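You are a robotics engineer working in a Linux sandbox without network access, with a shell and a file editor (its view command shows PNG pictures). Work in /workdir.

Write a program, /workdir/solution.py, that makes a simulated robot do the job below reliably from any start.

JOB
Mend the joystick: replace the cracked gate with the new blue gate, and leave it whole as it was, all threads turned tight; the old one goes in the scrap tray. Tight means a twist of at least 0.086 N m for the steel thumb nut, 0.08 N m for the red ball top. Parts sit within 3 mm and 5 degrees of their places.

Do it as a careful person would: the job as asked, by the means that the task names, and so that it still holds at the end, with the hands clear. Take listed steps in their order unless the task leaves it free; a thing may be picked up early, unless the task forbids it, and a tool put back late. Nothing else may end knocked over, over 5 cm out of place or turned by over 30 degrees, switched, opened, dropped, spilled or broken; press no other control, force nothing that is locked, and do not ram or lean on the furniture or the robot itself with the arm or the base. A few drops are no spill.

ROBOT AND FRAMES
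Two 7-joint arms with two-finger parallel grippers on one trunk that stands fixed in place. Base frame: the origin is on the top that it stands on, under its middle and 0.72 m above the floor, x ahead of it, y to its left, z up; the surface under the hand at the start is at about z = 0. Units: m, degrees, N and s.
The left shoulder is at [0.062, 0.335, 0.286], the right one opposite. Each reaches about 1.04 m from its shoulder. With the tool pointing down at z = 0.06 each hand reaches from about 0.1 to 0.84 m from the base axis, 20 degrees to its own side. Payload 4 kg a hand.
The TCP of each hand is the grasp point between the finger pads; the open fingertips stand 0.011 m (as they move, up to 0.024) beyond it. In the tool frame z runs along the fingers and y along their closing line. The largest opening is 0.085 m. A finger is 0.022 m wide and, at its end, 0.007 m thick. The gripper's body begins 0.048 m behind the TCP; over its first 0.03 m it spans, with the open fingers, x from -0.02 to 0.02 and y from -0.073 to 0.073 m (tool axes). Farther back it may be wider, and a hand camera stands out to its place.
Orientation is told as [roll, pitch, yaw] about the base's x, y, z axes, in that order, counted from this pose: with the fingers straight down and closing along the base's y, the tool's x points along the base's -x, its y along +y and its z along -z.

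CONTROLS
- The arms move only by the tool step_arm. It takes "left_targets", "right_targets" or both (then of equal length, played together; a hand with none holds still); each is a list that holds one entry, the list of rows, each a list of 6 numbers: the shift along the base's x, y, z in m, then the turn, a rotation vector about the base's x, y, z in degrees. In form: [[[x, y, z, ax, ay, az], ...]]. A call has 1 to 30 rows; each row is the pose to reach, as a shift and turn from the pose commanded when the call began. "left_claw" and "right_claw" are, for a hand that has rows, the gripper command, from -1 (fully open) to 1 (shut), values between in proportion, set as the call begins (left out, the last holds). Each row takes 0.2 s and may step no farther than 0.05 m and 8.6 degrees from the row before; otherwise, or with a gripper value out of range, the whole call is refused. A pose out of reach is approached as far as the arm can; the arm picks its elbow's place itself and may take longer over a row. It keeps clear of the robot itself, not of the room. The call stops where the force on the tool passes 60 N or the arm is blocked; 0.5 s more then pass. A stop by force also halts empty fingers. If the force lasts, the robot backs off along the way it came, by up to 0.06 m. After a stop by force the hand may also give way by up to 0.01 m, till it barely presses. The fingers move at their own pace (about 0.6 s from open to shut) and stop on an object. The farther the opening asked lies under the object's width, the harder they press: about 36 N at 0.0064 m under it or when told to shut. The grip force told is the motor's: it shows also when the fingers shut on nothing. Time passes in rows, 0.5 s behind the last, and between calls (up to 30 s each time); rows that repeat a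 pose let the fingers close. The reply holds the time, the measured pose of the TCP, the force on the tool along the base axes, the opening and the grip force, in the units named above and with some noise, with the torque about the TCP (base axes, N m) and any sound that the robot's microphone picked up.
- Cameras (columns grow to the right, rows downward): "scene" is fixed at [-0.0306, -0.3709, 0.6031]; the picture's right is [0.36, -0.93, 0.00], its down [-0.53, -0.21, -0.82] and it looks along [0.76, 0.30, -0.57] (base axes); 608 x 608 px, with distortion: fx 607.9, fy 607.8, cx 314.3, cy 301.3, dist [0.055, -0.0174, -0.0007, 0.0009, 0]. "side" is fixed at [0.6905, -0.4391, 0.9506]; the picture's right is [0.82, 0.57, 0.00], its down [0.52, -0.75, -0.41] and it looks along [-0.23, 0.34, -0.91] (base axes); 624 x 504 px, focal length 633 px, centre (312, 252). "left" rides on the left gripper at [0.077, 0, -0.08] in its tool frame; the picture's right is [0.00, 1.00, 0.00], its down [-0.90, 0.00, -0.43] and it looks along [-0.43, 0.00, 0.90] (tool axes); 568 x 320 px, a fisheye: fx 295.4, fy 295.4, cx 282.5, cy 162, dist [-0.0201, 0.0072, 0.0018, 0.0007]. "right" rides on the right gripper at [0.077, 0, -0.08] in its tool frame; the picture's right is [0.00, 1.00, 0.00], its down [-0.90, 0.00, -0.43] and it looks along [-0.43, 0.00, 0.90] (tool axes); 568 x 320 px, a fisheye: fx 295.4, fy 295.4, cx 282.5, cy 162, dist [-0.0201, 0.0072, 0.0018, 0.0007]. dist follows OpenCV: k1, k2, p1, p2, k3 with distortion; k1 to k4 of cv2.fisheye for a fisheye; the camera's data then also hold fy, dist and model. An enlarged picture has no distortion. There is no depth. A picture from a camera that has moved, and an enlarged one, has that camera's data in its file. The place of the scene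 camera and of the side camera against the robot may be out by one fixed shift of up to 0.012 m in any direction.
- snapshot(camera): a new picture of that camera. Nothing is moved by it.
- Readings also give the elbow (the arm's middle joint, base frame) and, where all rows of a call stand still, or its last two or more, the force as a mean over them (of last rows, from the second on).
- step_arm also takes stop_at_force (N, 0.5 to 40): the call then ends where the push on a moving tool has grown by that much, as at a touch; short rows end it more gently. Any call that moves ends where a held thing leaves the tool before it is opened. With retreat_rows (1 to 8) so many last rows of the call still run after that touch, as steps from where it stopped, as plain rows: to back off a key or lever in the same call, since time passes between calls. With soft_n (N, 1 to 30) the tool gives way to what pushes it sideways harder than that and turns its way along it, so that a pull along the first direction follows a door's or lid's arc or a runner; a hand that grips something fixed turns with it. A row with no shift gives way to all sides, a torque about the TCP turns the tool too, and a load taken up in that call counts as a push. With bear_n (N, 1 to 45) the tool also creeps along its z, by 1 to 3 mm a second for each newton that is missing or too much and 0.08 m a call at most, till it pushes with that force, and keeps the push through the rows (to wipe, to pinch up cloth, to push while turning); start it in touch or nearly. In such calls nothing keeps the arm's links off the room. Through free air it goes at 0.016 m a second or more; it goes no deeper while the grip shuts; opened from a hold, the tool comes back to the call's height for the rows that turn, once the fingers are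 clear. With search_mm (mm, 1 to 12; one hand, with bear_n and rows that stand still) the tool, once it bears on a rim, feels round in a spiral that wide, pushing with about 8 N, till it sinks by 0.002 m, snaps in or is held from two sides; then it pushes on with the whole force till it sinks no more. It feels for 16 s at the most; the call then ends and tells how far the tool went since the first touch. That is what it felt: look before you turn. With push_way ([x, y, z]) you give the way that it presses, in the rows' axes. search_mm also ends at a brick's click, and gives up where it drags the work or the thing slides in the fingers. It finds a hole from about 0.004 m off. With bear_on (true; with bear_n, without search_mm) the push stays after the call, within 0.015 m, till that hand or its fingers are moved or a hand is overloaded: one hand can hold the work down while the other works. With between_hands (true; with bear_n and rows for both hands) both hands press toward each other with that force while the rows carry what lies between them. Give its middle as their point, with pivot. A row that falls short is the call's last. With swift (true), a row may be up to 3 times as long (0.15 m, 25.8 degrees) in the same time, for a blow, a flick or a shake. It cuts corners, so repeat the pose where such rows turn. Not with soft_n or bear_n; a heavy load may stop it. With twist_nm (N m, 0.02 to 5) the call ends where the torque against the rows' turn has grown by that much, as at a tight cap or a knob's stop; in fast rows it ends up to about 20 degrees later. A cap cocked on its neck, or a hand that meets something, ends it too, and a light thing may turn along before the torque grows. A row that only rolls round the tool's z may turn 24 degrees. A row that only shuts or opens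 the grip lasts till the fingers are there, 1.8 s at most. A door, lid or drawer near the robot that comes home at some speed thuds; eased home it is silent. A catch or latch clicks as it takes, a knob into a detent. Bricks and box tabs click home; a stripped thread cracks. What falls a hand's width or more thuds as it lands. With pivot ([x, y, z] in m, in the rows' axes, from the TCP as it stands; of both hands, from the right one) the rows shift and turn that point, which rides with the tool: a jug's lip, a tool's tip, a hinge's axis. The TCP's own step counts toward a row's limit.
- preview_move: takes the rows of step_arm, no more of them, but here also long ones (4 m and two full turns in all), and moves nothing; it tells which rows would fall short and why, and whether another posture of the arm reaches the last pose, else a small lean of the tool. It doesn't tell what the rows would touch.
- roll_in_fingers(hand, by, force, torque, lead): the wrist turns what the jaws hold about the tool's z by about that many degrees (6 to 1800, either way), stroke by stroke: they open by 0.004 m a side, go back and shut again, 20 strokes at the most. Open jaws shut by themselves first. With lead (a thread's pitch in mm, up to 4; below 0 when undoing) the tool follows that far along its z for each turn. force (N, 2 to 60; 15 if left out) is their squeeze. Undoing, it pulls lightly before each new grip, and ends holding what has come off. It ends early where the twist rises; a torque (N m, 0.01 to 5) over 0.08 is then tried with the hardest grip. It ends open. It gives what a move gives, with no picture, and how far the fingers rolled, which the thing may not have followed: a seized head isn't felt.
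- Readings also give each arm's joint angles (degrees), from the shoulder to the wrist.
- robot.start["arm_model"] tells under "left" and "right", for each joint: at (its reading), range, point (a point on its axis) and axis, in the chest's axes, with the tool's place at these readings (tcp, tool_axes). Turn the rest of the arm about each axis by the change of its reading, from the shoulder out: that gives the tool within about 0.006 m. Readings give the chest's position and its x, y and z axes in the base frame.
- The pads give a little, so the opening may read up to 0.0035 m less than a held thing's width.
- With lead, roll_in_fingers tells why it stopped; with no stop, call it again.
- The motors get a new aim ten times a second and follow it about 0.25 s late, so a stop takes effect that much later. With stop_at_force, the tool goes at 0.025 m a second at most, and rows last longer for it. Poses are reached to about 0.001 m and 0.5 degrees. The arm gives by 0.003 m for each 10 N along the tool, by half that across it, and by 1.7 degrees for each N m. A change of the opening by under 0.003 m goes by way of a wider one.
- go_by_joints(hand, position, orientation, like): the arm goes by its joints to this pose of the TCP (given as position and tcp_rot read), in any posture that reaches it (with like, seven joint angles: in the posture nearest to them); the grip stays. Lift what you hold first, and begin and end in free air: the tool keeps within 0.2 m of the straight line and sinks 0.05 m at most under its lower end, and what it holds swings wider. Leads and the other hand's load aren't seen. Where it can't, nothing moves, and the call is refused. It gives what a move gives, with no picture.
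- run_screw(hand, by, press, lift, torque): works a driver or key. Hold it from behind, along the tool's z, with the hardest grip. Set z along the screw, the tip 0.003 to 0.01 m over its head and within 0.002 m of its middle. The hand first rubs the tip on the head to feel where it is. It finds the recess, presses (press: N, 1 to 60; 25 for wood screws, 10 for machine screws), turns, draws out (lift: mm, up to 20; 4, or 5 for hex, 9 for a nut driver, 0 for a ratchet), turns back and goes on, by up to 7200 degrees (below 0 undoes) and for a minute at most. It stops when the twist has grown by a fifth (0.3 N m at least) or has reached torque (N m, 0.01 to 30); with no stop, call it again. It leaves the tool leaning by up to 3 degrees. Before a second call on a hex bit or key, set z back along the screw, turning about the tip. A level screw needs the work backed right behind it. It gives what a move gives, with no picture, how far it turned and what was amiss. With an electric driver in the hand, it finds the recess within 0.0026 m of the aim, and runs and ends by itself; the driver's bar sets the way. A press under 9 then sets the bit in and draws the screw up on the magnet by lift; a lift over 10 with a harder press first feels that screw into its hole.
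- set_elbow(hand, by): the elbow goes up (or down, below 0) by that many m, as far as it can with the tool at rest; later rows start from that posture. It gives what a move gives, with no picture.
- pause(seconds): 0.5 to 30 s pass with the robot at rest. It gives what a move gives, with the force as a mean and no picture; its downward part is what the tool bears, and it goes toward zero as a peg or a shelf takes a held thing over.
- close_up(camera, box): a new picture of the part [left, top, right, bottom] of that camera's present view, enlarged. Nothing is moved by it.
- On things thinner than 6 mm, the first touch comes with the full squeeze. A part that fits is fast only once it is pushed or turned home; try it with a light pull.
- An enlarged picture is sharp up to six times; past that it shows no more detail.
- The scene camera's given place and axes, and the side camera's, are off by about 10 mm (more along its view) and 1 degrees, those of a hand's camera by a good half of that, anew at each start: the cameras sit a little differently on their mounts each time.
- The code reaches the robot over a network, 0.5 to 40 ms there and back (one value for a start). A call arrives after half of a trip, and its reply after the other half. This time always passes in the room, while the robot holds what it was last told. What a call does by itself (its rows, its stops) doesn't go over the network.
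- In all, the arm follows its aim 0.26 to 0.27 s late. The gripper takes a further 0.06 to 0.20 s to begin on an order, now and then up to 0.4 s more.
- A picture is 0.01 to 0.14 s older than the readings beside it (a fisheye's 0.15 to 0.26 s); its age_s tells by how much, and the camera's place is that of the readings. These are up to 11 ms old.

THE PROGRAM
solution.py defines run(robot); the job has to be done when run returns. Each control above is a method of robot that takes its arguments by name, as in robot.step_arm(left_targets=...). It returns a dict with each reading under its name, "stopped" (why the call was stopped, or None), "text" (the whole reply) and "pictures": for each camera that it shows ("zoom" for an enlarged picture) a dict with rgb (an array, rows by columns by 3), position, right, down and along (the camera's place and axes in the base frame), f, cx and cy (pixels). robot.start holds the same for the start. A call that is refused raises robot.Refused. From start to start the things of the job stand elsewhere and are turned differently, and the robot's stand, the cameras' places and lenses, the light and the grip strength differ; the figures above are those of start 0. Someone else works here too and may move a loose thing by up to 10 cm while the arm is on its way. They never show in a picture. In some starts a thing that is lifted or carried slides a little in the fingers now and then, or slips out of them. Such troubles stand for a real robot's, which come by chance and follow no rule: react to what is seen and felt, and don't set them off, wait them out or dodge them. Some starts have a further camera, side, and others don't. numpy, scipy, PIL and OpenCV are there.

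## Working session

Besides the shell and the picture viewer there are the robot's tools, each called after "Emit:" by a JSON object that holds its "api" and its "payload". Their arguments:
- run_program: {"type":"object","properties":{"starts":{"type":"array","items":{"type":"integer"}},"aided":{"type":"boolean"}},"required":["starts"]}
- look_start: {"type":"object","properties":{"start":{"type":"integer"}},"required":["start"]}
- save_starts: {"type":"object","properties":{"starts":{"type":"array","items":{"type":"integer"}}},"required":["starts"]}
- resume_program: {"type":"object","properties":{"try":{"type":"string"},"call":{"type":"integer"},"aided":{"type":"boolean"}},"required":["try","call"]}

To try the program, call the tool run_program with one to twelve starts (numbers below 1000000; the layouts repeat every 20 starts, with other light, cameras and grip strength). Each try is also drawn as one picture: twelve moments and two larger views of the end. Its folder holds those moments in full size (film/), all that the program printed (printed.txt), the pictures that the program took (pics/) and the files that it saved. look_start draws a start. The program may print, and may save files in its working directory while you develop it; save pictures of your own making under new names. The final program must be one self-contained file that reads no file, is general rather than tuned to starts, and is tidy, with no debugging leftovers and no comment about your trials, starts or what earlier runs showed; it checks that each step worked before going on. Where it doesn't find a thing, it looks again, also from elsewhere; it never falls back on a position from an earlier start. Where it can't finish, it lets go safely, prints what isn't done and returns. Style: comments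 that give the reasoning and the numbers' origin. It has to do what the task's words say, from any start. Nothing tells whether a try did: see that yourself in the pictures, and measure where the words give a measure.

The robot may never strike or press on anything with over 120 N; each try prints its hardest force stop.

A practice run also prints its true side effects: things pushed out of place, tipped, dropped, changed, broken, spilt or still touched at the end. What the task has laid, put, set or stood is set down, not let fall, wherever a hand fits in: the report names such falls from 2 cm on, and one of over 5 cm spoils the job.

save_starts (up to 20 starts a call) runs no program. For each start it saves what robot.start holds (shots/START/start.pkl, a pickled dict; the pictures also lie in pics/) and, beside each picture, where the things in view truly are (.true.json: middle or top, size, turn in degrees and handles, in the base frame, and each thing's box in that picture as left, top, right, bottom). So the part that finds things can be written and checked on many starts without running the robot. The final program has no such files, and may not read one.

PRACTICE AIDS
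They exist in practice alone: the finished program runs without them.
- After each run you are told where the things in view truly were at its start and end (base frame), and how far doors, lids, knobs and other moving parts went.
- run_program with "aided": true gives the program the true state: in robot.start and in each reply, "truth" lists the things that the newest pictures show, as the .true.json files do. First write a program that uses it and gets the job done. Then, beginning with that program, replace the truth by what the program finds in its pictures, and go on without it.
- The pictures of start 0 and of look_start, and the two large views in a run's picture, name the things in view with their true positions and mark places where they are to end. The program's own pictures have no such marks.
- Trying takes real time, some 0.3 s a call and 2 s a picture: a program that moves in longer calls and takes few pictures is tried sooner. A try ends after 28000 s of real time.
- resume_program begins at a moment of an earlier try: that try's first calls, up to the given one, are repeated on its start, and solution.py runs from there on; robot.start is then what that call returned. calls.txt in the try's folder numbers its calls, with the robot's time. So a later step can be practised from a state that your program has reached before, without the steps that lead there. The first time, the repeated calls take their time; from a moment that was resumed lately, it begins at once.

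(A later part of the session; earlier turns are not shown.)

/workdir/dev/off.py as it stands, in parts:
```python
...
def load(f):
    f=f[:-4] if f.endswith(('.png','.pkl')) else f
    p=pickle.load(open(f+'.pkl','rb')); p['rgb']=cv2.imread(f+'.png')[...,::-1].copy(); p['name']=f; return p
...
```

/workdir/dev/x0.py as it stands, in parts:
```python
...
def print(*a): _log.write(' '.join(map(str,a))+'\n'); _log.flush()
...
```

```bash
cd /workdir && sed -n 1,340p dev/job.py
```

```text
# --------------------------------------------------------------------------- the job

# The middle and the half sizes of the part of the table that the right hand can work on.
WORK_AREA = np.array([0.62, -0.17]), (0.4, 0.28)

# The camera's place in the case's frame, its yaw against the case and its lean. Opposite yaws
# part the mount's shift from the case's place, and different leans and heights part its turn.
CALIBRATION_VIEWS = [((0.06, 0.06, 0.35), -90, 0), ((0.05, 0, 0.26), -250, 20),
                     ((0.07, -0.04, 0.235), -270, 0), ((0.17, 0, 0.27), -180, 0),
                     ((0.04, 0.11, 0.22), -90, -15), ((0, 0.077, 0.24), -90, 0)]

# One reading of the twist has 0.025 N m of noise, so the mean of the three highest is used. From
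# 0.15 on, that is beyond what noise adds to the 0.086 asked for; the goal leaves more to spare.
TWIST_PROOF, TWIST_GOAL = 0.15, 0.22


class Job:
    def __init__(self, robot):
        self.robot, self.arm = robot, Arm(robot, "right")
        self.mount, self.case = np.zeros(6), None
        self.board, self.tray = repair_board(), scrap_tray()
        self.ball, self.sleeve, self.cover = ball_top(), dust_sleeve(), gate_cover()
        self.nuts = [thumb_nut("first thumb nut", STUDS[0]), thumb_nut("second thumb nut", STUDS[1])]
        self.old_gate, self.new_gate = gate("cracked gate", yellowness), gate("blue gate", blueness)
        self.new_gate.on_stack = False
        self.parts = [self.ball, self.sleeve, *self.nuts, self.cover, self.old_gate, self.new_gate]
        self.taken_spots = []  # places where something unknown was felt
        # What is held, and how: its origin in the hand's frame, its tilt and its skew.
        self.held, self.grasp = None, None
        self.doubts = []

    # ----------------------------------------------------------------------- getting about

    def rise(self):
        """Straight up to travel height; False if the hand or its load is held back."""
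        arm = self.arm
        if arm.aim[2] > TRAVEL_Z - 0.01:
            return True
        # Over the stack a part is guided until it has left the shaft; elsewhere 2 cm get it free.
        guided = np.linalg.norm(arm.aim[:2] - self.case[:2]) < 0.025
        free = max(arm.aim[2] + 0.02, SHAFT_TOP_Z + 0.03 if guided and self.held else 0)
        return arm.feel_to([*arm.aim[:2], min(free, TRAVEL_Z)], 6) and arm.move([*arm.aim[:2], TRAVEL_Z])

    def travel(self, to, yaw, lean, width=None):
        """At travel height or above, to the place over this one."""
        if not self.rise():
            raise Unfinished("the hand is held back")
        self.arm.move([*to[:2], max(to[2], TRAVEL_Z)], wrist_yaw(yaw, to), lean, width)

    def place_camera(self, eye, yaw, lean):
        self.travel(eye - tool_axes(attitude(yaw, lean)) @ CAMERA_AT, yaw, lean)

    # ----------------------------------------------------------------------- looking

    def look(self, box=None):
        """A picture is up to 0.26 s older than the pose that goes with it, so the hand rests first."""
        self.arm.wait()
        if self.arm.aim[2] > TRAVEL_Z - 0.01:
            self.arm.note_landing()
        if box is None:
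            reply = self.robot.snapshot(camera="right")
        else:
            reply = self.robot.close_up(camera="right", box=box)
        keep(self, reply, box)  #DEV
        return View(reply["pictures"]["right" if box is None else "zoom"], self.mount)

    def surveys(self):
        """Pictures of the whole work area from several places, the first from high over its
        middle. With this lean the camera looks nearly straight down."""
        for eye in [(0.6, -0.12, 0.48), (0.5, -0.22, 0.34), (0.7, -0.22, 0.34), (0.58, -0.05, 0.34)]:
            self.place_camera(np.array(eye), -90, 20)
            yield self.look()

    def calibrate(self):
        """Find the case and the camera's true mount together, from views round the buttons. The
        mount is given to 6 mm or so, and the studs need less than one."""
        self.arm.by_joints(np.array([0.6, -0.17, 0.38]), -90, 20)
        for overview in self.surveys():
            pose = spot_case(overview, *WORK_AREA)
            if pose is None:
                continue
            views = [overview]
            for eye, yaw, lean in CALIBRATION_VIEWS:
                self.place_camera(place(pose, eye), pose[2] + yaw, lean)
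                views.append(self.look())
            middle = place(pose, BUTTONS.mean(axis=0))[:2]
            rough = [(view, spot_case(view, middle, (0.09, 0.09))) for view in views]
            sightings = [(view, see_buttons(view, guess, 0.005)) for view, guess in rough
                         if guess is not None]
            sightings = [(view, pairs) for view, pairs in sightings if len(pairs) >= 3]
            if len(sightings) < 5:
                continue
            pose, mount, _ = adjust(sightings, pose, self.mount, True)
            sightings = [(view, see_buttons(view, pose, 0.001) + see_stack(view, pose))
                         for view, _ in sightings]
            if min(len(pairs) for _, pairs in sightings) < 3:
                continue
            pose, mount, miss = adjust(sightings, pose, mount, True)
            log("CAL", pose, mount, miss, [len(p) for _, p in sightings])  #DEV
            # Marks are found to 0.2 pixels; views that disagree by more saw the case move.
            if miss < 0.4:
                self.case, self.mount = pose, mount
                return
        raise Unfinished("the joystick was not found")

    def check_case(self, part):
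        """Go over a part's seat and measure the case anew: it stands loose, and may have moved."""
        search = self.surveys()
        for _ in range(6):
            seat = place(self.case, part.seat)
            if self.held:
                self.carry(seat, self.case[2])
            else:
                self.travel(seat, self.case[2] - 90, 0, part.width + 0.01)
            view = self.look()
            pairs = see_buttons(view, self.case, 0.004)
            if len(pairs) >= 5:
                pose, _, miss = adjust([(view, pairs)], self.case, self.mount, False)
                log("CASE", np.round(pose * [1000, 1000, 1], 2), len(pairs), round(miss, 2))  #DEV
                if miss < 0.5:
                    self.case = pose
                    return
            pose = spot_case(view, self.case[:2], (0.28, 0.2))
            if pose is None or np.linalg.norm(pose[:2] - self.case[:2]) < 0.002:
                pose = spot_case(next(search, view), *WORK_AREA)
            self.case = self.case if pose is None else pose
        raise Unfinished("the case was not found again")

    def housing(self):
        """The case's outline: 270 by 160 mm, with the shaft 68 mm behind its middle."""
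        return Thing("case", (0.27, 0.16, CASE_Z)).lay(place(self.case, [0.068, 0, 0]), self.case[2])

    def floor(self, thing, point):
        """How high a thing rests if its middle is at this point."""
        if thing is self.board:
            return 0.0
        if isinstance(thing, Part):
            if np.linalg.norm((point - place(self.case, thing.seat))[:2]) < 0.006:
                return thing.drop_height
            x, y = np.abs(local(self.case, point))
            if x < 0.03 and y < 0.054:
                plates = (self.old_gate, self.new_gate, self.cover)
                return WELL_Z + sum(p.size[2] for p in plates if p.on_stack and p is not thing)
            if self.housing().distance(point) < 0:
                return WELL_Z if thing.round and x < 0.055 and y < 0.062 else CASE_Z
            if self.tray.at is not None and self.tray.distance(point) < 0:
                return self.tray.at[2] + TRAY_FLOOR_Z - BOARD_Z
            # Two pairs of rails, 70 mm long, lie across the board's far end.
            x, y = local(self.board.pose, point)
            if not thing.round and abs(x - 0.215) < 0.04 and abs(y) < 0.1:
                return RAIL_Z
        return BOARD_Z if self.board.distance(point) < 0 else 0.0

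    def sightings(self, thing, view, around, half, levels):
        """Places where the picture may show it, but for the one where its twin is known to lie."""
        twins = [nut.at if not nut.on_stack else place(self.case, nut.seat)
                 for nut in self.nuts if thing in self.nuts and nut is not thing]
        found = thing.search(view, around[:2], half, levels, lambda point: self.floor(thing, point))
        log("SEARCH", thing.name, [(round(s, 2), np.round(a * 1000, 1).tolist(), round(y, 1)) for s, a, y in found[:3]])  #DEV
        return [(share, at, yaw) for share, at, yaw in found
                if all(np.linalg.norm((at - twin)[:2]) > 0.012 for twin in twins)]

    def inspect(self, thing, point):
        """Look closely round a point; True if the thing is there, and its place is then noted."""
        for _ in range(2):
            # The leaflet stands behind the board's left edge, so there the camera faces away.
            level = (-270 if local(self.board.pose, point)[1] > 0.1 else -90, 0)
            for yaw, lean in [level] + [(outward_yaw(point), lean) for lean in (15, 30, 45, 60)]:
                tcp = tcp_for_view(point, yaw, lean) + attitude(yaw).apply([0, 0.12 if self.held else 0, 0])
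                if within_reach(tcp, yaw, lean):
                    break
            else:
                return False
            self.travel(tcp, yaw, lean)
            view = self.look(BESIDE_LOAD if self.held else MIDDLE)
            found = self.sightings(thing, view, point, (0.1, 0.1), [self.floor(thing, point)])
            if not found or found[0][0] < 0.7 * thing.needs:
                return False
            share, at, yaw = found[0]
            if share >= thing.needs and np.linalg.norm((at - point)[:2]) < 0.03:
                # Pictures don't tell a plate's ends apart, or how a round part is turned.
                thing.lay(at, thing.yaw + (0 if thing.round else wrap(yaw - thing.yaw, 180)))
                return True
            point = at
        return False

    def locate(self, thing):
        """Find it where it was last; else look over everything, and closely at each likely place."""
        if thing.at is not None and self.inspect(thing, thing.at):
            return
        for view in self.surveys():
            for share, at, _ in self.sightings(thing, view, *WORK_AREA, (0.01, CASE_Z))[:3]:
                if share > 0.6 * thing.needs and self.inspect(thing, at):
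                    return
        raise Unfinished(f"the {thing.name} was not found")

    def take_stock(self):
        """Find everything before anything is taken apart."""
        for view in self.surveys():
            found = self.sightings(self.board, view, self.case, (0.45, 0.32), [0.0])
            if found and found[0][0] >= self.board.needs:
                self.board.lay(*found[0][1:])
                break
        else:
            raise Unfinished("the board was not found")
        for thing in (self.tray, self.new_gate):
            found = self.sightings(thing, view, *WORK_AREA, [0.01])
            if found and found[0][0] >= thing.needs:
                thing.lay(*found[0][1:])
            else:
                self.locate(thing)

    # ----------------------------------------------------------------------- what is held

    def held_pose(self, grasp):
        turn = attitude(0, -grasp[3]) * attitude(90 + grasp[4])
        return self.arm.position + self.arm.rot.apply(grasp[:3]), self.arm.rot * turn

    @property
    def held_at(self):
        return self.held_pose(self.grasp)[0]

    def measure_grasp(self, resting=False):
        """See how the part sits in the fingers; False if it isn't seen as it should be.

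        One picture can't tell a shift along the fingers from one across them. While the part
        still rests, its height is known and the picture gives the other; later, gravity can only
        have drawn it down, or a push up."""
        view = self.look(FINGERS)
        if resting:
            way, shifts = attitude(self.arm.yaw).apply([1, 0, 0]), np.arange(-4, 4.1, 0.5)
            spread = [0.001, 0.0005, 2e-5, 0.1, 0.2]
        else:
            way, shifts = up(1), np.arange(-9, 5.1, 0.5)
            spread = [0.0001, 0.0002, 0.001, 0.3, 0.1]
        nudge = np.array([*self.arm.rot.inv().apply(way), 0, 0]) / 1000
        grasp, share = self.held.fit(view, self.held_pose, [self.grasp + s * nudge for s in shifts],
                                     spread, 0.001)
        log("GRASP", self.held.name, resting, np.round(self.grasp * [1e3, 1e3, 1e3, 1, 1], 2), np.round((grasp - self.grasp) * [1e3, 1e3, 1e3, 1, 1], 2), round(share, 2))  #DEV
        # The fingers hide up to a third of the outline.
        if share >= 0.8 * self.held.needs:
            self.grasp = grasp
            return True
        return False

    def level_attitude(self, yaw):
        """The hand's yaw and lean that hold the part level and turned like this."""
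        tilt, skew = self.grasp[3:]
        if self.held.round:
            return yaw - 90, tilt if abs(tilt) > 4 else 0.0
        return yaw - 90 - skew, tilt

    def carry(self, at, yaw):
        """Bring the part over a place; returns the TCP's position for putting it right there."""
        yaw, lean = self.level_attitude(yaw)
        tcp = at - attitude(yaw, lean).apply(self.grasp[:3])
        self.travel(tcp, yaw, lean)
        return tcp

    def clasp(self, part):
        """Shut the fingers, and check by their opening that the part is squarely between them."""
        self.arm.fingers(0)
        if not -0.003 < self.arm.opening - part.width < 0.0015:
            raise Unfinished(f"the fingers did not close on the {part.name}")
        self.held, self.arm.load = part, part.width

    def grip(self, part, yaw, lean):
        """Come down on the part where it is noted, with 5 mm of room at each finger, and hold it."""
        arm = self.arm
        tcp = tcp_for_tips(part.at + up(part.hold), yaw, lean, part.width)
        self.travel(tcp, yaw, lean, part.width + 0.01)
        if arm.feel_to(tcp):
            arm.note_landing()
            if arm.position[2] - tcp[2] > 0.0008:
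                arm.feel_to(arm.aim + up(0.002))
                arm.feel_to(tcp)
        elif arm.position[2] - tcp[2] > 0.002:
            raise Unfinished(f"the fingers met something over the {part.name}")
        else:
            arm.move(arm.aim + up(0.0015))  # the tips swing down as they shut
        self.clasp(part)
        x, _, z = arm.rot.inv().apply(part.at - arm.position)
        self.grasp = np.array([x, 0, z, lean, 0])

    def release(self):
        """Open by 4 mm a side, which still leaves the fingers room in the tray."""
        part, self.held = self.held, None
        if part:
            part.lay(self.held_at, self.arm.yaw + 90)
        self.arm.fingers(min(self.arm.opening + 0.009, FULL_OPENING))

    # ----------------------------------------------------------------------- laying things down

    def room(self, part, spots, yaw, more=()):
        """For each spot, the gap that the hand keeps from all else when it holds the part there."""
        others = [self.housing(), self.tray, *self.taken_spots, *more]
        others += [other for other in self.parts if other not in (part, self.held) and not other.on_stack]
        across, along = finger_room(part) / 2
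        outline = np.mgrid[-across:across:11j, -along:along:11j, 0:1].reshape(3, -1).T
        points = spots[:, None] + attitude(yaw).apply(outline)
        gaps = [other.distance(points).min(axis=1) for other in others
                if other.at[2] + other.size[2] > spots[0, 2] + 0.002]
        # The camera hangs as low as the shaft's top, and must keep off that and off the leaflet.
        camera = spots + attitude(yaw).apply([0, CAMERA_AT[0], 0])
        gaps += [np.linalg.norm(camera[:, :2] - self.case[:2], axis=1) - 0.03,
                 0.18 - local(self.board.pose, camera)[1]]
        return np.min(gaps, axis=0)

    def choose_spot(self, part, more=()):
        """A level, free place for the part: on the board, else on the table before it. The far
        end is left alone, since the hand swings there to fetch the blue gate."""
        plan = grid((-0.14, 0), (0.24, 0.15), BOARD_Z, 0.005).reshape(-1, 3)
        spots, options = place(self.board.pose, plan), []
        for turn in (0, 180) if part.round else (0, 180, 90, 270):
            yaw = self.board.yaw + turn
            half = part.size[1::-1] / 2 if turn % 180 else part.size[:2] / 2
            margin = (self.board.size[:2] / 2 - half - np.abs(plan[:, :2])).min(axis=1)
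            on_table = (plan[:, 0] + half[0] < -0.31) & (np.abs(plan[:, 1] + 0.04) < 0.05)
            gap = self.room(part, spots, yaw, more)
            gap = np.where(on_table, np.minimum(gap, 0.004), np.minimum(gap, margin + (0 if part.round else 0.005)))
            gap[~(on_table | (margin > 0)) | ~within_reach(spots + up(TRAVEL_Z), 0, 0)] = -1
            # Gaps over 2 cm are all as good; then short ways and little turning decide.
            score = (np.minimum(gap, 0.02) - 0.01 * np.linalg.norm(spots[:, :2] - self.case[:2], axis=1)
                     - 0.001 * (turn > 0))
            best = score.argmax()
            options.append((score[best], gap[best], spots[best] - up(BOARD_Z * on_table[best]), yaw))
        _, gap, spot, yaw = max(options, key=lambda option: option[0])
        log("SPOT", part.name, round(gap * 1000, 1), np.round(local(self.board.pose, spot), 3), yaw - self.board.yaw)  #DEV
        if gap < 0.002:
            raise Unfinished(f"there is no free place for the {part.name}")
        return spot, yaw

    def set_down(self, spot, yaw):
        """Lower the part until it touches, and let go. It may hang some millimetres low in the
        fingers; a touch that comes earlier than that is on something else."""
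        tcp = self.carry(spot, yaw)
        if not self.arm.feel_to(tcp + up(0.009)):
            raise Unfinished("something is in the way")
        if self.arm.feel_to(tcp - up(0.009), force=3, step=0.002):
            raise Unfinished("there is nothing to stand it on")
```

```bash
cd /workdir && sed -n 340,660p dev/job.py; cat dev/e4.py
```

```text
            raise Unfinished("there is nothing to stand it on")
        part = self.held
        log("PUT", part.name, np.round(self.held_at * 1000, 1))  #DEV
        self.release()
        part.at[2] = spot[2]

    def park(self, part):
        more = []
        if self.cover.on_stack:
            # The cover comes last and needs the most room, so its place is kept free.
            more = [Thing("kept", (*finger_room(self.cover), 0.01)).lay(*self.choose_spot(self.cover))]
        spot, yaw = self.choose_spot(part, more)
        try:
            self.set_down(spot, yaw)
        except Unfinished:
            if self.arm.load:
                self.taken_spots.append(Thing("unknown", (*finger_room(part), 0.05)).lay(spot, yaw))
            raise

    def scrap(self, part):
        self.locate(self.tray)
        spot = self.tray.at + up(TRAY_FLOOR_Z - BOARD_Z)
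        # The tray fits the gate either way round; the camera goes on the side with more room.
        yaw = min(self.tray.yaw, self.tray.yaw + 180, key=lambda yaw: max(
            0.15, local(self.board.pose, spot + attitude(yaw).apply([0, CAMERA_AT[0], 0]))[1]))
        self.set_down(spot, yaw)
        self.check_scrapped()

    def check_scrapped(self):
        self.locate(self.tray)
        self.locate(self.old_gate)
        if self.tray.distance(self.old_gate.at) > -0.025:
            raise Unfinished("the cracked gate is not in the tray")

    # ----------------------------------------------------------------------- picking things up

    def ways_to_grip(self, part):
        """The hand's yaw and lean for each reachable grip, the best first. Beyond its upright
        reach the hand leans outwards, and then by enough to keep its body off the case."""
        ways = []
        for turn in range(0, 360, 30 if part.round else 180):
            yaw = part.yaw + turn - 90
            tips = part.at + up(part.hold)
            leans = [lean for lean in (0, *range(25, 51))
                     if all(within_reach(tcp_for_tips(tips, yaw, lean, part.width) * [1, 1, 0] + up(z), yaw, lean)
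                            for z in (tips[2] + 0.02, TRAVEL_Z))]
            if leans:
                room = min(self.room(part, part.at[None], yaw + 90)[0], 0.01)
                ways.append((room - 0.001 * leans[0] - 1e-5 * abs(wrap(turn)), yaw, leans[0]))
        return [way[1:] for way in sorted(ways, reverse=True)]

    def swivel(self, part):
        """Turn a far plate towards the shoulder, since a leaning hand only grips it lengthwise.

        Squeezing it askew would wedge it. So the fingers stay open and straddle it like a
        spanner, 38 degrees askew: the most at which they still pass its 54 mm with 3 mm to spare."""
        arm = self.arm
        askew = wrap(part.yaw - 90 - outward_yaw(part.at) - 20, 180) + 20
        yaw = outward_yaw(part.at) + askew - np.sign(askew) * 38
        # Turned further than this it would drop between its rails.
        turn = -np.sign(askew) * np.clip(abs(askew) - 25, 10, 45)

        def tcp(share, lean, width):
            # The fingers' corners dip 5 mm down its sides. It is also drawn 8 mm off the case.
            behind = attitude(yaw + share * turn).apply([0.003, 0, 0])
            away = attitude(self.case[2]).apply([0.008 * share, 0, 0])
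            return tcp_for_tips(part.at + behind + away + up(0.005), yaw + share * turn, lean, width)

        leans = [lean for lean in range(30, 56) if within_reach(tcp(0, lean, FULL_OPENING), yaw, lean)]
        if not leans:
            raise Unfinished(f"the {part.name} is out of reach")
        lean = leans[0]
        log("SWIVEL", askew, yaw, turn, lean)  #DEV
        self.travel(tcp(0, lean, FULL_OPENING), yaw, lean, FULL_OPENING)
        if not arm.feel_to(tcp(0, lean, FULL_OPENING)):
            raise Unfinished(f"the fingers met something over the {part.name}")
        arm.move(tcp(0, lean, 0.077), width=0.077, rest=1, stop_at_force=10)
        for share in (1 / 3, 2 / 3, 1):
            if not arm.move(tcp(share, lean, 0.077), yaw + share * turn, lean, step=0.0008, stop_at_force=10):
                break
        arm.fingers(FULL_OPENING)

    def take(self, part):
        """Get the part into the hand, from the stack or from wherever it lies."""
        log("== take", part.name)  #DEV
        if not part.on_stack:
            self.locate(part)
            part.on_stack = np.linalg.norm((part.at - place(self.case, part.seat))[:2]) < 0.004
        if part.on_stack:
            self.check_case(part)
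            part.lay(place(self.case, part.seat), self.case[2])
            if part.pitch:
                self.unscrew(part)
            else:
                self.grip(part, part.yaw - 90, 0)
                self.measure_grasp(resting=True)
        else:
            for _ in range(2):
                if not part.round and not self.ways_to_grip(part):
                    self.swivel(part)
                    self.locate(part)
            if not self.ways_to_grip(part):
                raise Unfinished(f"the {part.name} is out of reach")
            self.grip(part, *self.ways_to_grip(part)[0])
            self.measure_grasp(resting=True)
        part.on_stack = False
        if not self.rise():
            raise Unfinished(f"the {part.name} does not come free")

    # ----------------------------------------------------------------------- threads

    def stroke_ends(self, part):
        """The yaws between which the wrist can turn there: the clockwise end first."""
        middle = outward_yaw(place(self.case, part.seat))
        return middle - 160, middle + 160

    def regrip(self, part, turns_out, yaw):
        """Let go of a part that is so many turns off its seat, turn back, and hold it again."""
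        at = place(self.case, part.seat) + up(part.pitch * np.clip(turns_out, 0, THREAD_TURNS))
        self.held = None
        self.arm.move(at + up(part.hold + tip_length(part.width)), width=part.width + 0.009, rest=2)
        self.arm.note_landing()
        self.arm.roll(self.arm.yaw - yaw)
        self.clasp(part)
        self.grasp[:3] = 0, 0, at[2] - self.arm.position[2]

    def is_held_by_thread(self):
        """A light pull; the arm gives 1.2 mm before it feels 4 N."""
        return not self.arm.feel_to(self.arm.aim + up(0.006), step=0.001)

    def unscrew(self, part):
        begin, end = self.stroke_ends(part)
        self.travel(part.at, self.arm.yaw, 0)
        self.arm.roll(self.arm.yaw - begin)
        self.grip(part, self.arm.yaw, 0)
        turns = 0.0
        for _ in range(THREAD_TURNS + 5):
            turns -= self.arm.roll(self.arm.yaw - end) / 360
            if not self.is_held_by_thread() and self.arm.feel_to(self.arm.aim + up(0.012), 6):
                log("UNSCREWED", round(turns, 2))  #DEV
                self.grasp[2] += part.pitch * 0.5
                return
            self.regrip(part, turns, begin)
        raise Unfinished(f"the {part.name} does not come off its thread")

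    def tighten(self, part):
        """Turn on in small steps, and return the twist that the part withstood. It is read right
        after each step, while the hand still turns; at rest it ebbs away.

        The ball runs up against a hard stop, so it goes by single degrees. The nut's twist grows
        over some 35 degrees, and a weak grip cams over its corners, one every 45 degrees."""
        step, count = (1.0, 30) if part is self.ball else (3.0, 45)
        twists = []
        for _ in range(count):
            self.arm.roll(step)
            twists.append(self.arm.read("ft_torque")[2])
            twist = np.mean(sorted(twists)[-3:])
            if twist >= TWIST_GOAL or twists[-1] >= 1.5 * TWIST_GOAL:
                break
        return twist

    def screw_home(self, part):
        arm = self.arm
        end, begin = self.stroke_ends(part)
        turns = arm.roll(arm.yaw - end, bear_n=3, twist_nm=0.07) / 360
        if not self.is_held_by_thread():
            raise Unfinished(f"the {part.name} did not catch its thread")
        part.on_stack, twists = True, []
        for _ in range(THREAD_TURNS + 6):
            self.regrip(part, THREAD_TURNS - turns, begin)
            # A fast stroke ends 20 degrees late, which is too late for the ball's hard stop.
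            pace = 8 if part is self.ball and turns > THREAD_TURNS - 2 else 23
            turns += arm.roll(arm.yaw - end, pace, twist_nm=0.07) / 360
            if arm.reply["stopped"]:
                self.regrip(part, THREAD_TURNS - turns, begin)
                twists.append(self.tighten(part))
                log("TIGHT", part.name, round(turns, 2), twists)  #DEV
                if twists[-1] >= TWIST_PROOF or len(twists) == 4:
                    break
        if not (self.measure_grasp() and abs(self.held_at[2] - part.seat[2]) < 0.002):
            raise Unfinished(f"the {part.name} did not run down to its seat")
        log("HOME", part.name, np.round(self.held_at * 1000, 1))  #DEV
        if max(twists, default=0) < TWIST_PROOF:
            self.doubts.append(f"the {part.name} was not felt to be tight")

    # ----------------------------------------------------------------------- putting together

    def settle(self, goal, yaw):
        """Bring the part within 0.35 mm of the line through the goal, and within 0.4 degrees.

        Each move lands with a scatter of its own, but the readings are exact and a creep keeps
        the line. So the hand bobs by 2 mm until a landing is good."""
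        arm = self.arm
        yaw, lean = self.level_attitude(yaw)
        for attempt in range(16):
            askew = not self.held.round and abs(wrap(arm.read("tcp_rot")[2] - yaw)) > 0.4
            if askew:
                arm.aim_rot = arm.rot
            elif np.linalg.norm((self.held_at - goal)[:2]) < 0.00035:
                break
            tcp = goal - arm.rot.apply(self.grasp[:3]) + up(0.002 * (attempt % 2 == 0))
            arm.move(tcp, *((wrist_yaw(yaw, tcp), lean) if askew else ()), rest=2)
            arm.note_landing()
        log("SETTLED", attempt, np.round((self.held_at - goal) * 1000, 2))  #DEV

    def slide_on(self, part):
        """Creep down with 3 N until the part is as low as it goes. Where it sticks on a tip or a
        shoulder, feel round in a spiral of 2 mm, lightly enough to leave the case standing."""
        arm, spirals = self.arm, 0
        press = dict(bear_n=3, push_way=[0, 0, -1])
        while True:
            before = self.held_at[2]
            # With 3 N it creeps about 1 mm a row.
            arm.play(np.zeros((int(np.clip((before - part.drop_height) * 1000 + 3, 5, 30)), 6)), **press)
            log("CREEP", round(self.held_at[2] * 1000, 1))  #DEV
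            if self.held_at[2] < part.drop_height + 0.001:
                return
            if before - self.held_at[2] > 0.001:
                continue
            # It may be home after all, having slid down in the fingers.
            if self.measure_grasp() and self.held_at[2] < part.drop_height + 0.0012:
                return
            if spirals == 3:
                raise Unfinished(f"the {part.name} does not slide on")
            spirals += 1
            steps = np.arange(1, 29)
            path = 0.0022 * np.minimum(steps / 22, 1) * np.exp(1j * (0.7 * steps + 2 * spirals))
            arm.play([[p.real, p.imag, 0, 0, 0, 0] for p in (*path, 0j, 0j)], **press)

    def fit(self, part):
        """Put the held part in its place on the stack, and screw it tight if it has a thread."""
        log("== fit", part.name)  #DEV
        if part.pitch and self.level_attitude(0)[1]:
            raise Unfinished(f"the {part.name} is not held upright")
        self.check_case(part)
        if not self.measure_grasp():
            raise Unfinished(f"the {part.name} sits askew in the fingers")
        goal = place(self.case, [*part.seat[:2], part.entry + 0.006])
        if not self.arm.feel_to(self.carry(goal, self.case[2])):
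            raise Unfinished(f"the {part.name} met something over its place")
        self.arm.note_landing()
        self.settle(goal, self.case[2])
        self.slide_on(part)
        # Only round its studs or its shaft can a part be this low and still in line.
        if np.linalg.norm((self.held_at - goal)[:2]) > 0.003 or self.held_at[2] < part.seat[2] - 0.004:
            raise Unfinished(f"the {part.name} went beside its place")
        if part.pitch:
            self.screw_home(part)
        self.release()
        part.on_stack = True

    # ----------------------------------------------------------------------- the whole of it

    def get_clear(self):
        """After a failed step, go up: with the part if it comes freely, else without it."""
        try:
            if self.held and self.arm.load and self.rise():
                return
        except Unfinished:
            pass
        self.release()
        self.rise()

    def bring(self, part, deliver):
        """Take a part and deliver it. After a failure, start afresh from wherever it then is."""
        for attempts_left in range(4, -1, -1):
            try:
                if self.held is not part:
                    self.take(part)
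                return deliver(part)
            except Unfinished as trouble:
                log("!! TROUBLE", part.name, trouble)  #DEV
                print("trouble", round(self.arm.reply["t"]), part.name, trouble)  #DEV
                if not attempts_left:
                    raise
                self.get_clear()
                if self.held and deliver == self.fit:
                    # Set down and gripped anew, it sits squarely again.
                    self.bring(part, self.park)

    def mend(self, done):
        self.calibrate()
        self.take_stock()
        steps = [(part, self.park) for part in (self.ball, self.sleeve, *self.nuts, self.cover)]
        steps += [(self.old_gate, self.scrap)]
        # Last down is first up, so no part lies in the way of the fingers for another.
        steps += [(part, self.fit) for part in
                  (self.new_gate, self.cover, *self.nuts[::-1], self.sleeve, self.ball)]
        for part, deliver in steps:
            self.bring(part, deliver)
            done.append(part)
        self.check_case(self.ball)  #DEV
        self.look(MIDDLE)  #DEV

    def withdraw(self):
        """Set down whatever is still held, and leave the hand high over the work."""
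        self.get_clear()
        if self.held:
            self.bring(self.held, self.park)
        next(self.surveys())


def run(robot):
    job, done = Job(robot), []
    try:
        # The left hand starts over the leaflet, where the right one's wrist would meet it.
        left = Arm(robot, "left")
        left.move([*left.aim[:2], 0.4])
        left.move([0.36, 0.3, 0.42])
        job.mend(done)
    except (Unfinished, robot.Refused) as trouble:
        print("Not finished:", trouble)
    job.withdraw()
    print(len(done), job.doubts)


# ---- experiment: deliberate drops
_NAMES={'ball':'red ball top','dust':'white dust sleeve','first':'steel thumb nut','second':'steel thumb nut','gate':'clear gate cover','cracked':'cracked gate','blue':'blue gate'}
def _drop(job,part,rng):
    arm=job.arm; seat=place(job.case,part.seat)
    if part is job.new_gate: way=unit(job.new_start-seat); d=rng.uniform(0.008,0.24)
    elif part is job.old_gate: way=unit(job.tray.at-seat); d=rng.uniform(0.008,0.15)
    else:
        way=attitude(job.case[2]+rng.uniform(90,290)).apply([1,0,0]); d=rng.uniform(0.004,0.09 if part.round else 0.13)
    at=seat+way*d; job.carry(at,job.case[2]+(0 if part.round else rng.uniform(-300,300)*d))
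    h=job.held_at; job.release(); arm.wait(); arm.wait()
    ts=[t for t in job.robot.snapshot(camera='right')['truth'] if t['name']==_NAMES[part.name.split()[0]]]
    t=min(ts,key=lambda t:np.linalg.norm((np.array(t['centre'])-h)[:2])) if ts else None
    log('DROP',part.name,'from',np.round(local(job.case,h)*1000),'to',*(( np.round(local(job.case,np.array(t['centre']))*1000),'z',t['centre'][2],'yaw',round(wrap(t['yaw']-job.case[2])),'tilt',t['tilt'],'pic',_n[0]+1) if t else ('unseen',)))
    if t:
        c=np.array(t['centre'])
        for yaw,lean in ((-90,0),(-180,15)):
            job.travel(tcp_for_view(c,yaw,lean),yaw,lean); job.look(MIDDLE)
def run(robot):
    job=Job(robot); left=Arm(robot,'left'); left.move([*left.aim[:2],0.4]); left.move([0.36,0.3,0.42])
    job.calibrate(); job.take_stock(); job.new_start=job.new_gate.at.copy(); rng=np.random.default_rng(int(abs(job.mount[0])*1e9))
    for part in job.parts:
        for k in range(4 if part.round else 5):
            try:
                for left_ in (1,0):
                    try: job.take(part); break
                    except Unfinished as e:
                        log('!! TROUBLE',part.name,e); job.get_clear()
                        if not left_: raise
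                log('GOT',part.name)
                if k: job.park(part); 
                if k==(3 if part.round else 4): break
                if k: job.take(part)
                _drop(job,part,rng)
            except (Unfinished,robot.Refused) as e:
                log('LOST',part.name,e)
                try: job.get_clear()
                except Exception: pass
                if job.held: job.release()
                part.on_stack=False
                break
```

```bash
cd /workdir && ls runs | tail -30; cat dev/lg.sh; for f in runs/01[45]*/log.txt; do n=$(grep -c "slipped" $f); if [ $n -gt 0 ]; then echo "#### $f"; grep -n -B7 "slipped" $f | cut -c1-260; fi; done
```

```text
012_start48
012_start49
013_start62
013_start66
013_start72
013_start77
014_start100
014_start102
014_start109
014_start114
015_start123
015_start125
015_start126
015_start127
015_start128
015_start131
015_start132
015_start133
015_start134
015_start136
015_start138
015_start139
016_start140
016_start141
016_start143
016_start144
016_start145
016_start147
016_start151
016_start153
#!/bin/sh
# lg.sh log pattern before after [nth]
n=$(grep -n "$2" $1 | sed -n "${5:-1}p" | cut -d: -f1)
sed -n "$((n-$3)),$((n+$4))p" $1 | sed -E "s/-> \[([^]]*)\]/[\1]/; s/np.float64//g; s/ g=[0-9.]+ j7=[-0-9.]+//; s/'push_way': \[0, 0, -1\]//; s/'stop_at_force'/sf/; s/ Tz=[-0-9.]+//; s/\(right hand\)//; s/; the commanded pose is now the measured one//" | cut -c1-${W:-190}
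#### runs/014_start102/log.txt
200-  t=315.6 7x[0.0, 0.0, 6.0]  {'stop_at_force': 4} -> [607.3, -230.6, 89.7] [0.1, -0.1, -9.6] F=[1.0, 0.6, -0.4] Tz=0.02 o=18.9 g=35.0 j7=121.1 
201-        true steel thumb nut1 [0.608, -0.231, 0.068] 97.0 0
202-  t=316.8 3x[0.0, 0.0, 12.0]  {'stop_at_force': 6} -> [607.9, -230.4, 102.7] [0.1, -0.1, -9.6] F=[-0.1, -0.2, -0.5] Tz=0.0 o=18.9 g=34.7 j7=121.8 
203-        true steel thumb nut1 [0.608, -0.23, 0.081] 97.0 0
204-UNSCREWED 6.22
205-  t=318.3 5x[0.0, 0.0, 20.0]  {'stop_at_force': 6} -> [607.7, -230.3, 122.7] [0.1, 0.0, -9.6] F=[0.1, -0.2, -0.4] Tz=-0.05 o=0.0 g=26.4 j7=122.8 
206-        true steel thumb nut1 [0.608, -0.231, 0.064] 101.0 0
207:!! TROUBLE first thumb nut it slipped out of the fingers
#### runs/014_start114/log.txt
318-  t=482.1 11x[0.0, 0.0, 54.8]  {'stop_at_force': 6} -> [599.5, -213.4, 122.2] [-0.1, 0.0, -89.5] F=[0.0, -0.3, 0.1] Tz=0.01 o=58.0 g=43.4 j7=54.1 
319-        true clear gate cover1 [0.599, -0.212, 0.105] 1.0 0
320-  t=482.9 1x[0.0, 0.0, 33.0]   -> [598.9, -214.0, 155.2] [-0.1, 0.0, -89.6] F=[0.2, -0.3, -0.7] Tz=-0.01 o=58.0 g=42.9 j7=55.5 
321-        true clear gate cover1 [0.599, -0.213, 0.138] 1.0 0
322-SPOT gate cover 21.8 [-0.18 -0.03] 0.0
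323-  t=485.5 4x[-142.4, -10.2, 0.0]/3   -> [510.7, -219.5, 155.3] [0.6, -0.1, -87.4] F=[0.0, -0.4, 1.1] Tz=0.02 o=0.0 g=31.8 j7=51.2 heard: thud | stopped in row 4 (right hand): the held thing left the tool; the commanded pose is now the measured one
324-        true clear gate cover1 [0.497, -0.218, 0.01] 2.0 0
325:!! TROUBLE gate cover it slipped out of the fingers
#### runs/015_start128/log.txt
307-        true steel thumb nut2 [0.547, -0.111, 0.134] 109.0 0
308-SPOT gate cover 21.0 [-0.075 -0.105] 90.0
309-SPOT second thumb nut 20.0 [-0.24 -0.12] 0.0
310-  t=432.8 13x[-165.7, -207.3, 0.0]/95   -> [382.2, -317.5, 155.0] [0.2, 0.0, -91.0] F=[0.4, 0.6, -0.1] Tz=0.01 o=19.1 g=37.2 j7=54.4 
311-        true steel thumb nut2 [0.382, -0.317, 0.134] 15.0 0
312-  t=438.3 23x[0.0, 0.0, -112.7]  {'stop_at_force': 4} -> [381.6, -317.5, 42.6] [0.1, 0.0, -90.8] F=[-1.0, -1.6, 1.6] Tz=0.0 o=0.0 g=27.5 j7=36.7 stopped in row 23 FORCE
313-        true steel thumb nut2 [0.382, -0.317, 0.013] 16.0 0
314:!! TROUBLE second thumb nut it slipped out of the fingers
#### runs/015_start134/log.txt
322-  t=475.9 1x[0.0, 0.0, 0.0] w0.0  -> [600.2, -213.0, 67.3] [-0.2, 0.0, -89.5] F=[0.0, 0.04, 0.11] Tz=0.01 o=58.0 g=35.5 j7=50.9 
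323-  pic p015_measure_grasp_gate
324-GRASP gate cover True [ 1.00e-02  0.00e+00 -2.03e+01  0.00e+00  0.00e+00] [ 0.45  0.14  0.09  0.42 -0.2 ] 0.93
325-  t=479.8 11x[0.0, 0.0, 54.8]  {'stop_at_force': 6} -> [599.6, -213.2, 122.9] [-0.1, 0.0, -89.6] F=[-0.2, -0.6, -0.2] Tz=-0.03 o=58.0 g=0.4 j7=53.3 
326-        true clear gate cover1 [0.599, -0.213, 0.098] 0.0 4
327-  t=481.0 1x[0.0, 0.0, 33.0]   -> [600.6, -213.6, 156.1] [-0.1, -0.1, -89.6] F=[-0.1, 0.6, 0.4] Tz=-0.01 o=0.0 g=28.9 j7=54.8 stopped in row 1 (right hand): the held thing left the tool; the commanded pose is now the measured one
328-        true clear gate cover1 [0.601, -0.213, 0.05] 0.0 0
329:!! TROUBLE gate cover it slipped out of the fingers
--
427-  t=593.0 4x[0.0, 0.0, 20.0]  {'stop_at_force': 6} -> [853.9, -107.6, 61.3] [0.1, 28.0, -128.2] F=[0.6, 1.3, -0.6] Tz=-0.02 o=54.0 g=35.8 j7=42.4 
428-        true blue gate1 [0.854, -0.107, 0.039] -39.0 0
429-  t=594.2 3x[0.0, 0.0, 91.9]   -> [852.5, -105.8, 153.6] [0.0, 27.9, -128.2] F=[0.8, 1.1, -1.5] Tz=-0.04 o=54.0 g=35.8 j7=41.0 
430-        true blue gate1 [0.853, -0.105, 0.131] -39.0 0
431-== fit blue gate
432-  t=595.9 7x[-253.3, -105.9, 0.0]/39   -> [716.5, -165.6, 152.9] [0.4, 28.4, -107.3] F=[0.1, -1.0, -0.3] Tz=0.04 o=0.1 g=23.4 j7=61.4 stopped in row 6 (right hand): the held thing left the tool; the commanded pose is now the measured one
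433-        true blue gate1 [0.751, -0.154, 0.06] -22.0 11
434:!! TROUBLE blue gate it slipped out of the fingers
#### runs/015_start138/log.txt
365-  pic p018_inspect_cracked
366-SEARCH scrap tray [(0.9, [403.9, -179.5, 7.0], np.float64(1.9)), (0.39, [422.3, -159.5, 6.6], np.float64(-88.1)), (0.35, [443.3, -158.8, 6.4], np.float64(-88.0))]
367-  t=536.2 4x[-119.9, -32.0, -0.6]/2   -> [405.9, -177.4, 155.3] [0.4, 0.6, -88.4] F=[-0.1, 0.4, -0.6] Tz=0.01 o=54.0 g=37.5 j7=44.3 
368-        true cracked gate1 [0.406, -0.177, 0.132] 2.0 1
369-  t=540.3 23x[0.0, 0.0, -111.5]  {'stop_at_force': 4} -> [404.5, -178.7, 77.0] [0.4, 0.6, -88.5] F=[-0.4, 0.3, -0.4] Tz=-0.01 o=0.1 g=27.2 j7=35.4 stopped in row 18 (right hand): the held thing left the tool; the commanded pose is now the measured one
370-        true cracked gate1 [0.416, -0.178, 0.016] 1.0 0
371-        true scrap tray1 [0.404, -0.181, 0.02] 2.0 0
372:!! TROUBLE cracked gate it slipped out of the fingers
```

```bash
cd /workdir && grep -h "^DROP" runs/016*/log.txt | sed 's/np.float64//g' | sort | cut -c1-150; cat dev/off.py; nproc; free -g | head -2
```

```text
DROP ball top from [  9. -62.] to [ 739. -758.] z -0.704 yaw 52 tilt 0 pic 16
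DROP ball top from [ -1. -69.] to [ -1. -69.] z 0.067 yaw -22 tilt 0 pic 10
DROP ball top from [-12.  17.] to [-41.  18.] z 0.064 yaw 25 tilt 79 pic 10
DROP ball top from [-15.  -6.] to [-84.  -8.] z 0.023 yaw -121 tilt 130 pic 10
DROP ball top from [-19.  29.] to [-41.  23.] z 0.064 yaw 96 tilt 128 pic 18
DROP ball top from [-35. -23.] to [-41. -23.] z 0.063 yaw 25 tilt 54 pic 10
DROP ball top from [-37. -52.] to [-42. -49.] z 0.065 yaw -23 tilt 17 pic 11
DROP ball top from [-7. -9.] to [-41. -52.] z 0.064 yaw -88 tilt 132 pic 10
DROP ball top from [-70.  -7.] to [-123.   86.] z 0.027 yaw 137 tilt 104 pic 10
DROP blue gate from [144.  72.] to [ 94. 155.] z 0.012 yaw 24 tilt 180 pic 125
DROP blue gate from [174.  29.] to [175.  29.] z 0.062 yaw 15 tilt 0 pic 136
DROP blue gate from [196.  23.] to [260.  18.] z 0.02 yaw 173 tilt 180 pic 112
DROP blue gate from [21.  3.] to [55.  1.] z 0.057 yaw 180 tilt 165 pic 109
DROP blue gate from [43. 21.] to [44. 21.] z 0.057 yaw -179 tilt 177 pic 133
DROP blue gate from [54. 29.] to [53. 29.] z 0.06 yaw 1 tilt 5 pic 119
DROP blue gate from [64. 32.] to [62. 32.] z 0.061 yaw -165 tilt 173 pic 139
DROP blue gate from [8. 2.] to [1. 0.] z 0.07 yaw -3 tilt 15 pic 103
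DROP cracked gate from [-43.  15.] to [-33. -19.] z 0.057 yaw -6 tilt 15 pic 127
DROP dust sleeve from [  2. -10.] to [  2. -20.] z 0.071 yaw 0 tilt 80 pic 27
DROP dust sleeve from [  4. -39.] to [  4. -39.] z 0.079 yaw 0 tilt 0 pic 18
DROP dust sleeve from [ 20. -81.] to [  41. -110.] z 0.018 yaw 128 tilt 107 pic 18
DROP dust sleeve from [-11.   9.] to [-14.  25.] z 0.064 yaw 27 tilt 107 pic 41
DROP dust sleeve from [-20. -17.] to [  6. -10.] z 0.064 yaw -110 tilt 107 pic 62
DROP dust sleeve from [-6.  4.] to [-22.  22.] z 0.064 yaw 74 tilt 107 pic 19
DROP dust sleeve from [-6. -4.] to [-40. -16.] z 0.051 yaw -151 tilt 180 pic 46
DROP first thumb nut from [ -3. -56.] to [ -3. -59.] z 0.057 yaw 18 tilt 21 pic 45
DROP first thumb nut from [-19. -41.] to [-20. -40.] z 0.059 yaw 26 tilt 0 pic 42
DROP first thumb nut from [-23.  38.] to [-24.  42.] z 0.062 yaw 8 tilt 41 pic 69
DROP first thumb nut from [-24. -57.] to [-24. -59.] z 0.057 yaw 22 tilt 21 pic 63
DROP gate cover from [-93. -20.] to [-137.   15.] z 0.028 yaw 43 tilt 15 pic 120
DROP second thumb nut from [-1.  0.] to [-43. -36.] z 0.047 yaw 102 tilt 90 pic 83
DROP second thumb nut from [-21.  -1.] to [-21.  -1.] z 0.059 yaw 23 tilt 0 pic 101
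DROP second thumb nut from [-4. 33.] to [-24.  -7.] z 0.062 yaw 140 tilt 90 pic 90
DROP second thumb nut from [-50.  44.] to [-41.  42.] z 0.047 yaw -89 tilt 90 pic 51
DROP second thumb nut from [-76.  67.] to [-84.  68.] z 0.013 yaw 148 tilt 180 pic 62
DROP second thumb nut from [-8.  6.] to [-17.  17.] z 0.059 yaw 64 tilt 180 pic 47
import pickle,glob,sys,time
for _f in ('head','arm','see','things','job'): exec(open(f'/workdir/dev/{_f}.py').read())
def load(f):
    f=f[:-4] if f.endswith(('.png','.pkl')) else f
    p=pickle.load(open(f+'.pkl','rb')); p['rgb']=cv2.imread(f+'.png')[...,::-1].copy(); p['name']=f; return p
def TT(p,n): return [t for t in p['truth'] if t['name']==n]
np.set_printoptions(suppress=True,linewidth=200)
def log(*a): pass
2
               total        used        free      shared  buff/cache   available
Mem:               3           0           3           0           0           3
```

```bash
cd /workdir && ls shots | tr '\n' ' '; cat mont.py | head -30; cat truth.py; cat dev/t9.py; python3 - <<'E'
import json,glob
import numpy as np
for s in range(20):
    T={}
    for f in glob.glob(f'shots/{s}/pics/*.true.json')+glob.glob(f'shots/{s}/*.true.json'):
        d=json.load(open(f))
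        d=d if isinstance(d,list) else d.get('things',d)
        for t in d: T.setdefault(t['name'],t)
    if s==0:
        for k,v in T.items(): print(k,{a:b for a,b in v.items() if a not in('name','box')})
E
```

```text
0 1 10 11 12 13 14 15 16 17 18 19 2 3 4 5 6 7 8 9 import cv2,numpy as np,sys,glob
# mont.py out cols size files...
out,cols,size=sys.argv[1],int(sys.argv[2]),int(sys.argv[3])
ims=[]
for f in sys.argv[4:]:
    im=cv2.imread(f); s=size/max(im.shape[:2]); im=cv2.resize(im,None,fx=s,fy=s,interpolation=cv2.INTER_AREA if s<1 else cv2.INTER_CUBIC)
    cv2.putText(im,f.split('/')[-1][:-4],(4,14),0,0.5,(0,255,255),1); ims.append(im)
rows=[]
for i in range(0,len(ims),cols):
    r=ims[i:i+cols]; H=max(x.shape[0] for x in r)
    row=np.zeros((H,size*cols,3),np.uint8)
    for j,x in enumerate(r): row[:x.shape[0],j*size:j*size+x.shape[1]]=x
    rows.append(row)
cv2.imwrite(out,np.vstack(rows))
import json,glob,pickle,numpy as np
def truth(s):
    T={}
    for f in glob.glob(f'/workdir/shots/{s}/pics/*.true.json'):
        for t in json.load(open(f))['things']:
            T[t['name']]=t
    return T
if __name__=='__main__':
  for s in range(20):
    T=truth(s)
    g=T['blue gate']; a=np.radians(g['yaw']); R=np.array([[np.cos(a),np.sin(a)],[-np.sin(a),np.cos(a)]])
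    Bc=np.array(g['centre'][:2])-R.T@[0.215,0.06]
    out=f"{s:2d} B{np.round(Bc,3)} {g['yaw']:.0f} |"
    for n in ['joystick case','scrap tray','leaflet']:
        t=T[n]; r=R@(np.array(t['centre'][:2])-Bc)
        out+=f" {n[:5]} ({r[0]:.3f},{r[1]:.3f}) {t['yaw']-g['yaw']:.0f}"
    d=np.array(g['centre'][:2])-[0.06,-0.33]
    st=pickle.load(open(f'shots/{s}/start.pkl','rb'))
    print(out,'D %.3f rad %.0f'%(np.linalg.norm(d),np.degrees(np.arctan2(d[1],d[0]))),'L',np.round(st['left_position'],2),'R',np.round(st['right_position'],2),st['right_joint angles'][2::4], [n for n in T if 'shirt' in n or 'board' in n].__len__())
exec(open('dev/off.py').read())
sys.path.insert(0,'.'); from truth import truth
class R: start=pickle.load(open('shots/0/start.pkl','rb'))
def log(*a):
    if a[0]=='SPOT': last[:]=a
last=[]
for s in range(20):
    T=truth(s); j=Job(R); k=T['joystick case']; j.case=np.array([*place([*k['centre'][:2],k['yaw']],[-0.068,0,0])[:2],k['yaw']])
    g=T['blue gate']; j.new_gate.lay([*g['centre'][:2],0.015],g['yaw']); j.board.lay(place([*g['centre'][:2],g['yaw']],[-0.215,-0.06,0]),g['yaw'])
    t=T['scrap tray']; j.tray.lay([*t['centre'][:2],0.007],t['yaw']); out=f'{s:2d}'; t0=time.time()
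    def sd(spot,yaw): j.held.lay(spot,yaw); j.held=None
    j.set_down=sd
    for p in (j.ball,j.sleeve,*j.nuts,j.cover,j.new_gate):
        p.on_stack=False; j.held=p
        try: j.park(p); out+=f' | {last[2]:4.1f} {last[3][0]*1000:4.0f} {last[3][1]*1000:4.0f} {last[4]:3.0f} w{wrap(j.ways_to_grip(p)[0][0]+90-j.board.yaw):.0f}'
        except Unfinished as e: out+=' | none'
    print(out,'%.1fs'%(time.time()-t0))
joystick case {'centre': [0.663, -0.158, 0.05], 'size': [0.27, 0.16, 0.085], 'yaw': 1.0, 'tilt': 0, 'foot_top_z': [0.007, 0.092]}
blue gate {'centre': [0.864, -0.127, 0.02], 'size': [0.054, 0.1, 0.01], 'yaw': 5.0, 'tilt': 0, 'foot_top_z': [0.015, 0.025]}
clear gate cover {'centre': [0.595, -0.16, 0.05], 'size': [0.058, 0.106, 0.006], 'yaw': 1.0, 'tilt': 0, 'foot_top_z': [0.047, 0.053]}
white dust sleeve {'centre': [0.595, -0.16, 0.067], 'size': [0.032, 0.032, 0.028], 'yaw': 1.0, 'tilt': 0, 'foot_top_z': [0.053, 0.081]}
steel thumb nut {'centre': [0.595, -0.2, 0.059], 'size': [0.02, 0.019, 0.012], 'yaw': 1.0, 'tilt': 0, 'foot_top_z': [0.053, 0.065]}
red ball top {'centre': [0.595, -0.16, 0.099], 'size': [0.035, 0.035, 0.032], 'yaw': 1.0, 'tilt': 0, 'foot_top_z': [0.083, 0.115]}
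cracked gate {'centre': [0.595, -0.16, 0.042], 'size': [0.054, 0.1, 0.01], 'yaw': 1.0, 'tilt': 0, 'foot_top_z': [0.037, 0.047]}
scrap {'top': [0.427, -0.185, 0.011], 'size': [0.092, 0.132], 'yaw': 5.0}
leaflet {'centre': [0.57, 0.162, 0.133], 'size': [0.42, 0.193, 0.265], 'yaw': -13.0, 'tilt': 0, 'foot_top_z': [0.0, 0.265]}
scrap tray {'centre': [0.427, -0.185, 0.02], 'size': [0.1, 0.14, 0.025], 'yaw': 5.0, 'tilt': 0, 'foot_top_z': [0.007, 0.032]}
orange t-shirt {'centre': [0.181, 0.008, 0.028], 'corners': [[0.304, 0.022, 0.016], [0.225, 0.115, 0.019], [0.077, 0.007, 0.023], [0.152, -0.109, 0.012]], 'top_z': 0.094}
joystick repair board {'centre': [0.655, -0.205, 0.008], 'size': [0.6, 0.3, 0.015], 'yaw': 5.0, 'tilt': 0, 'foot_top_z': [0.0, 0.015]}
```

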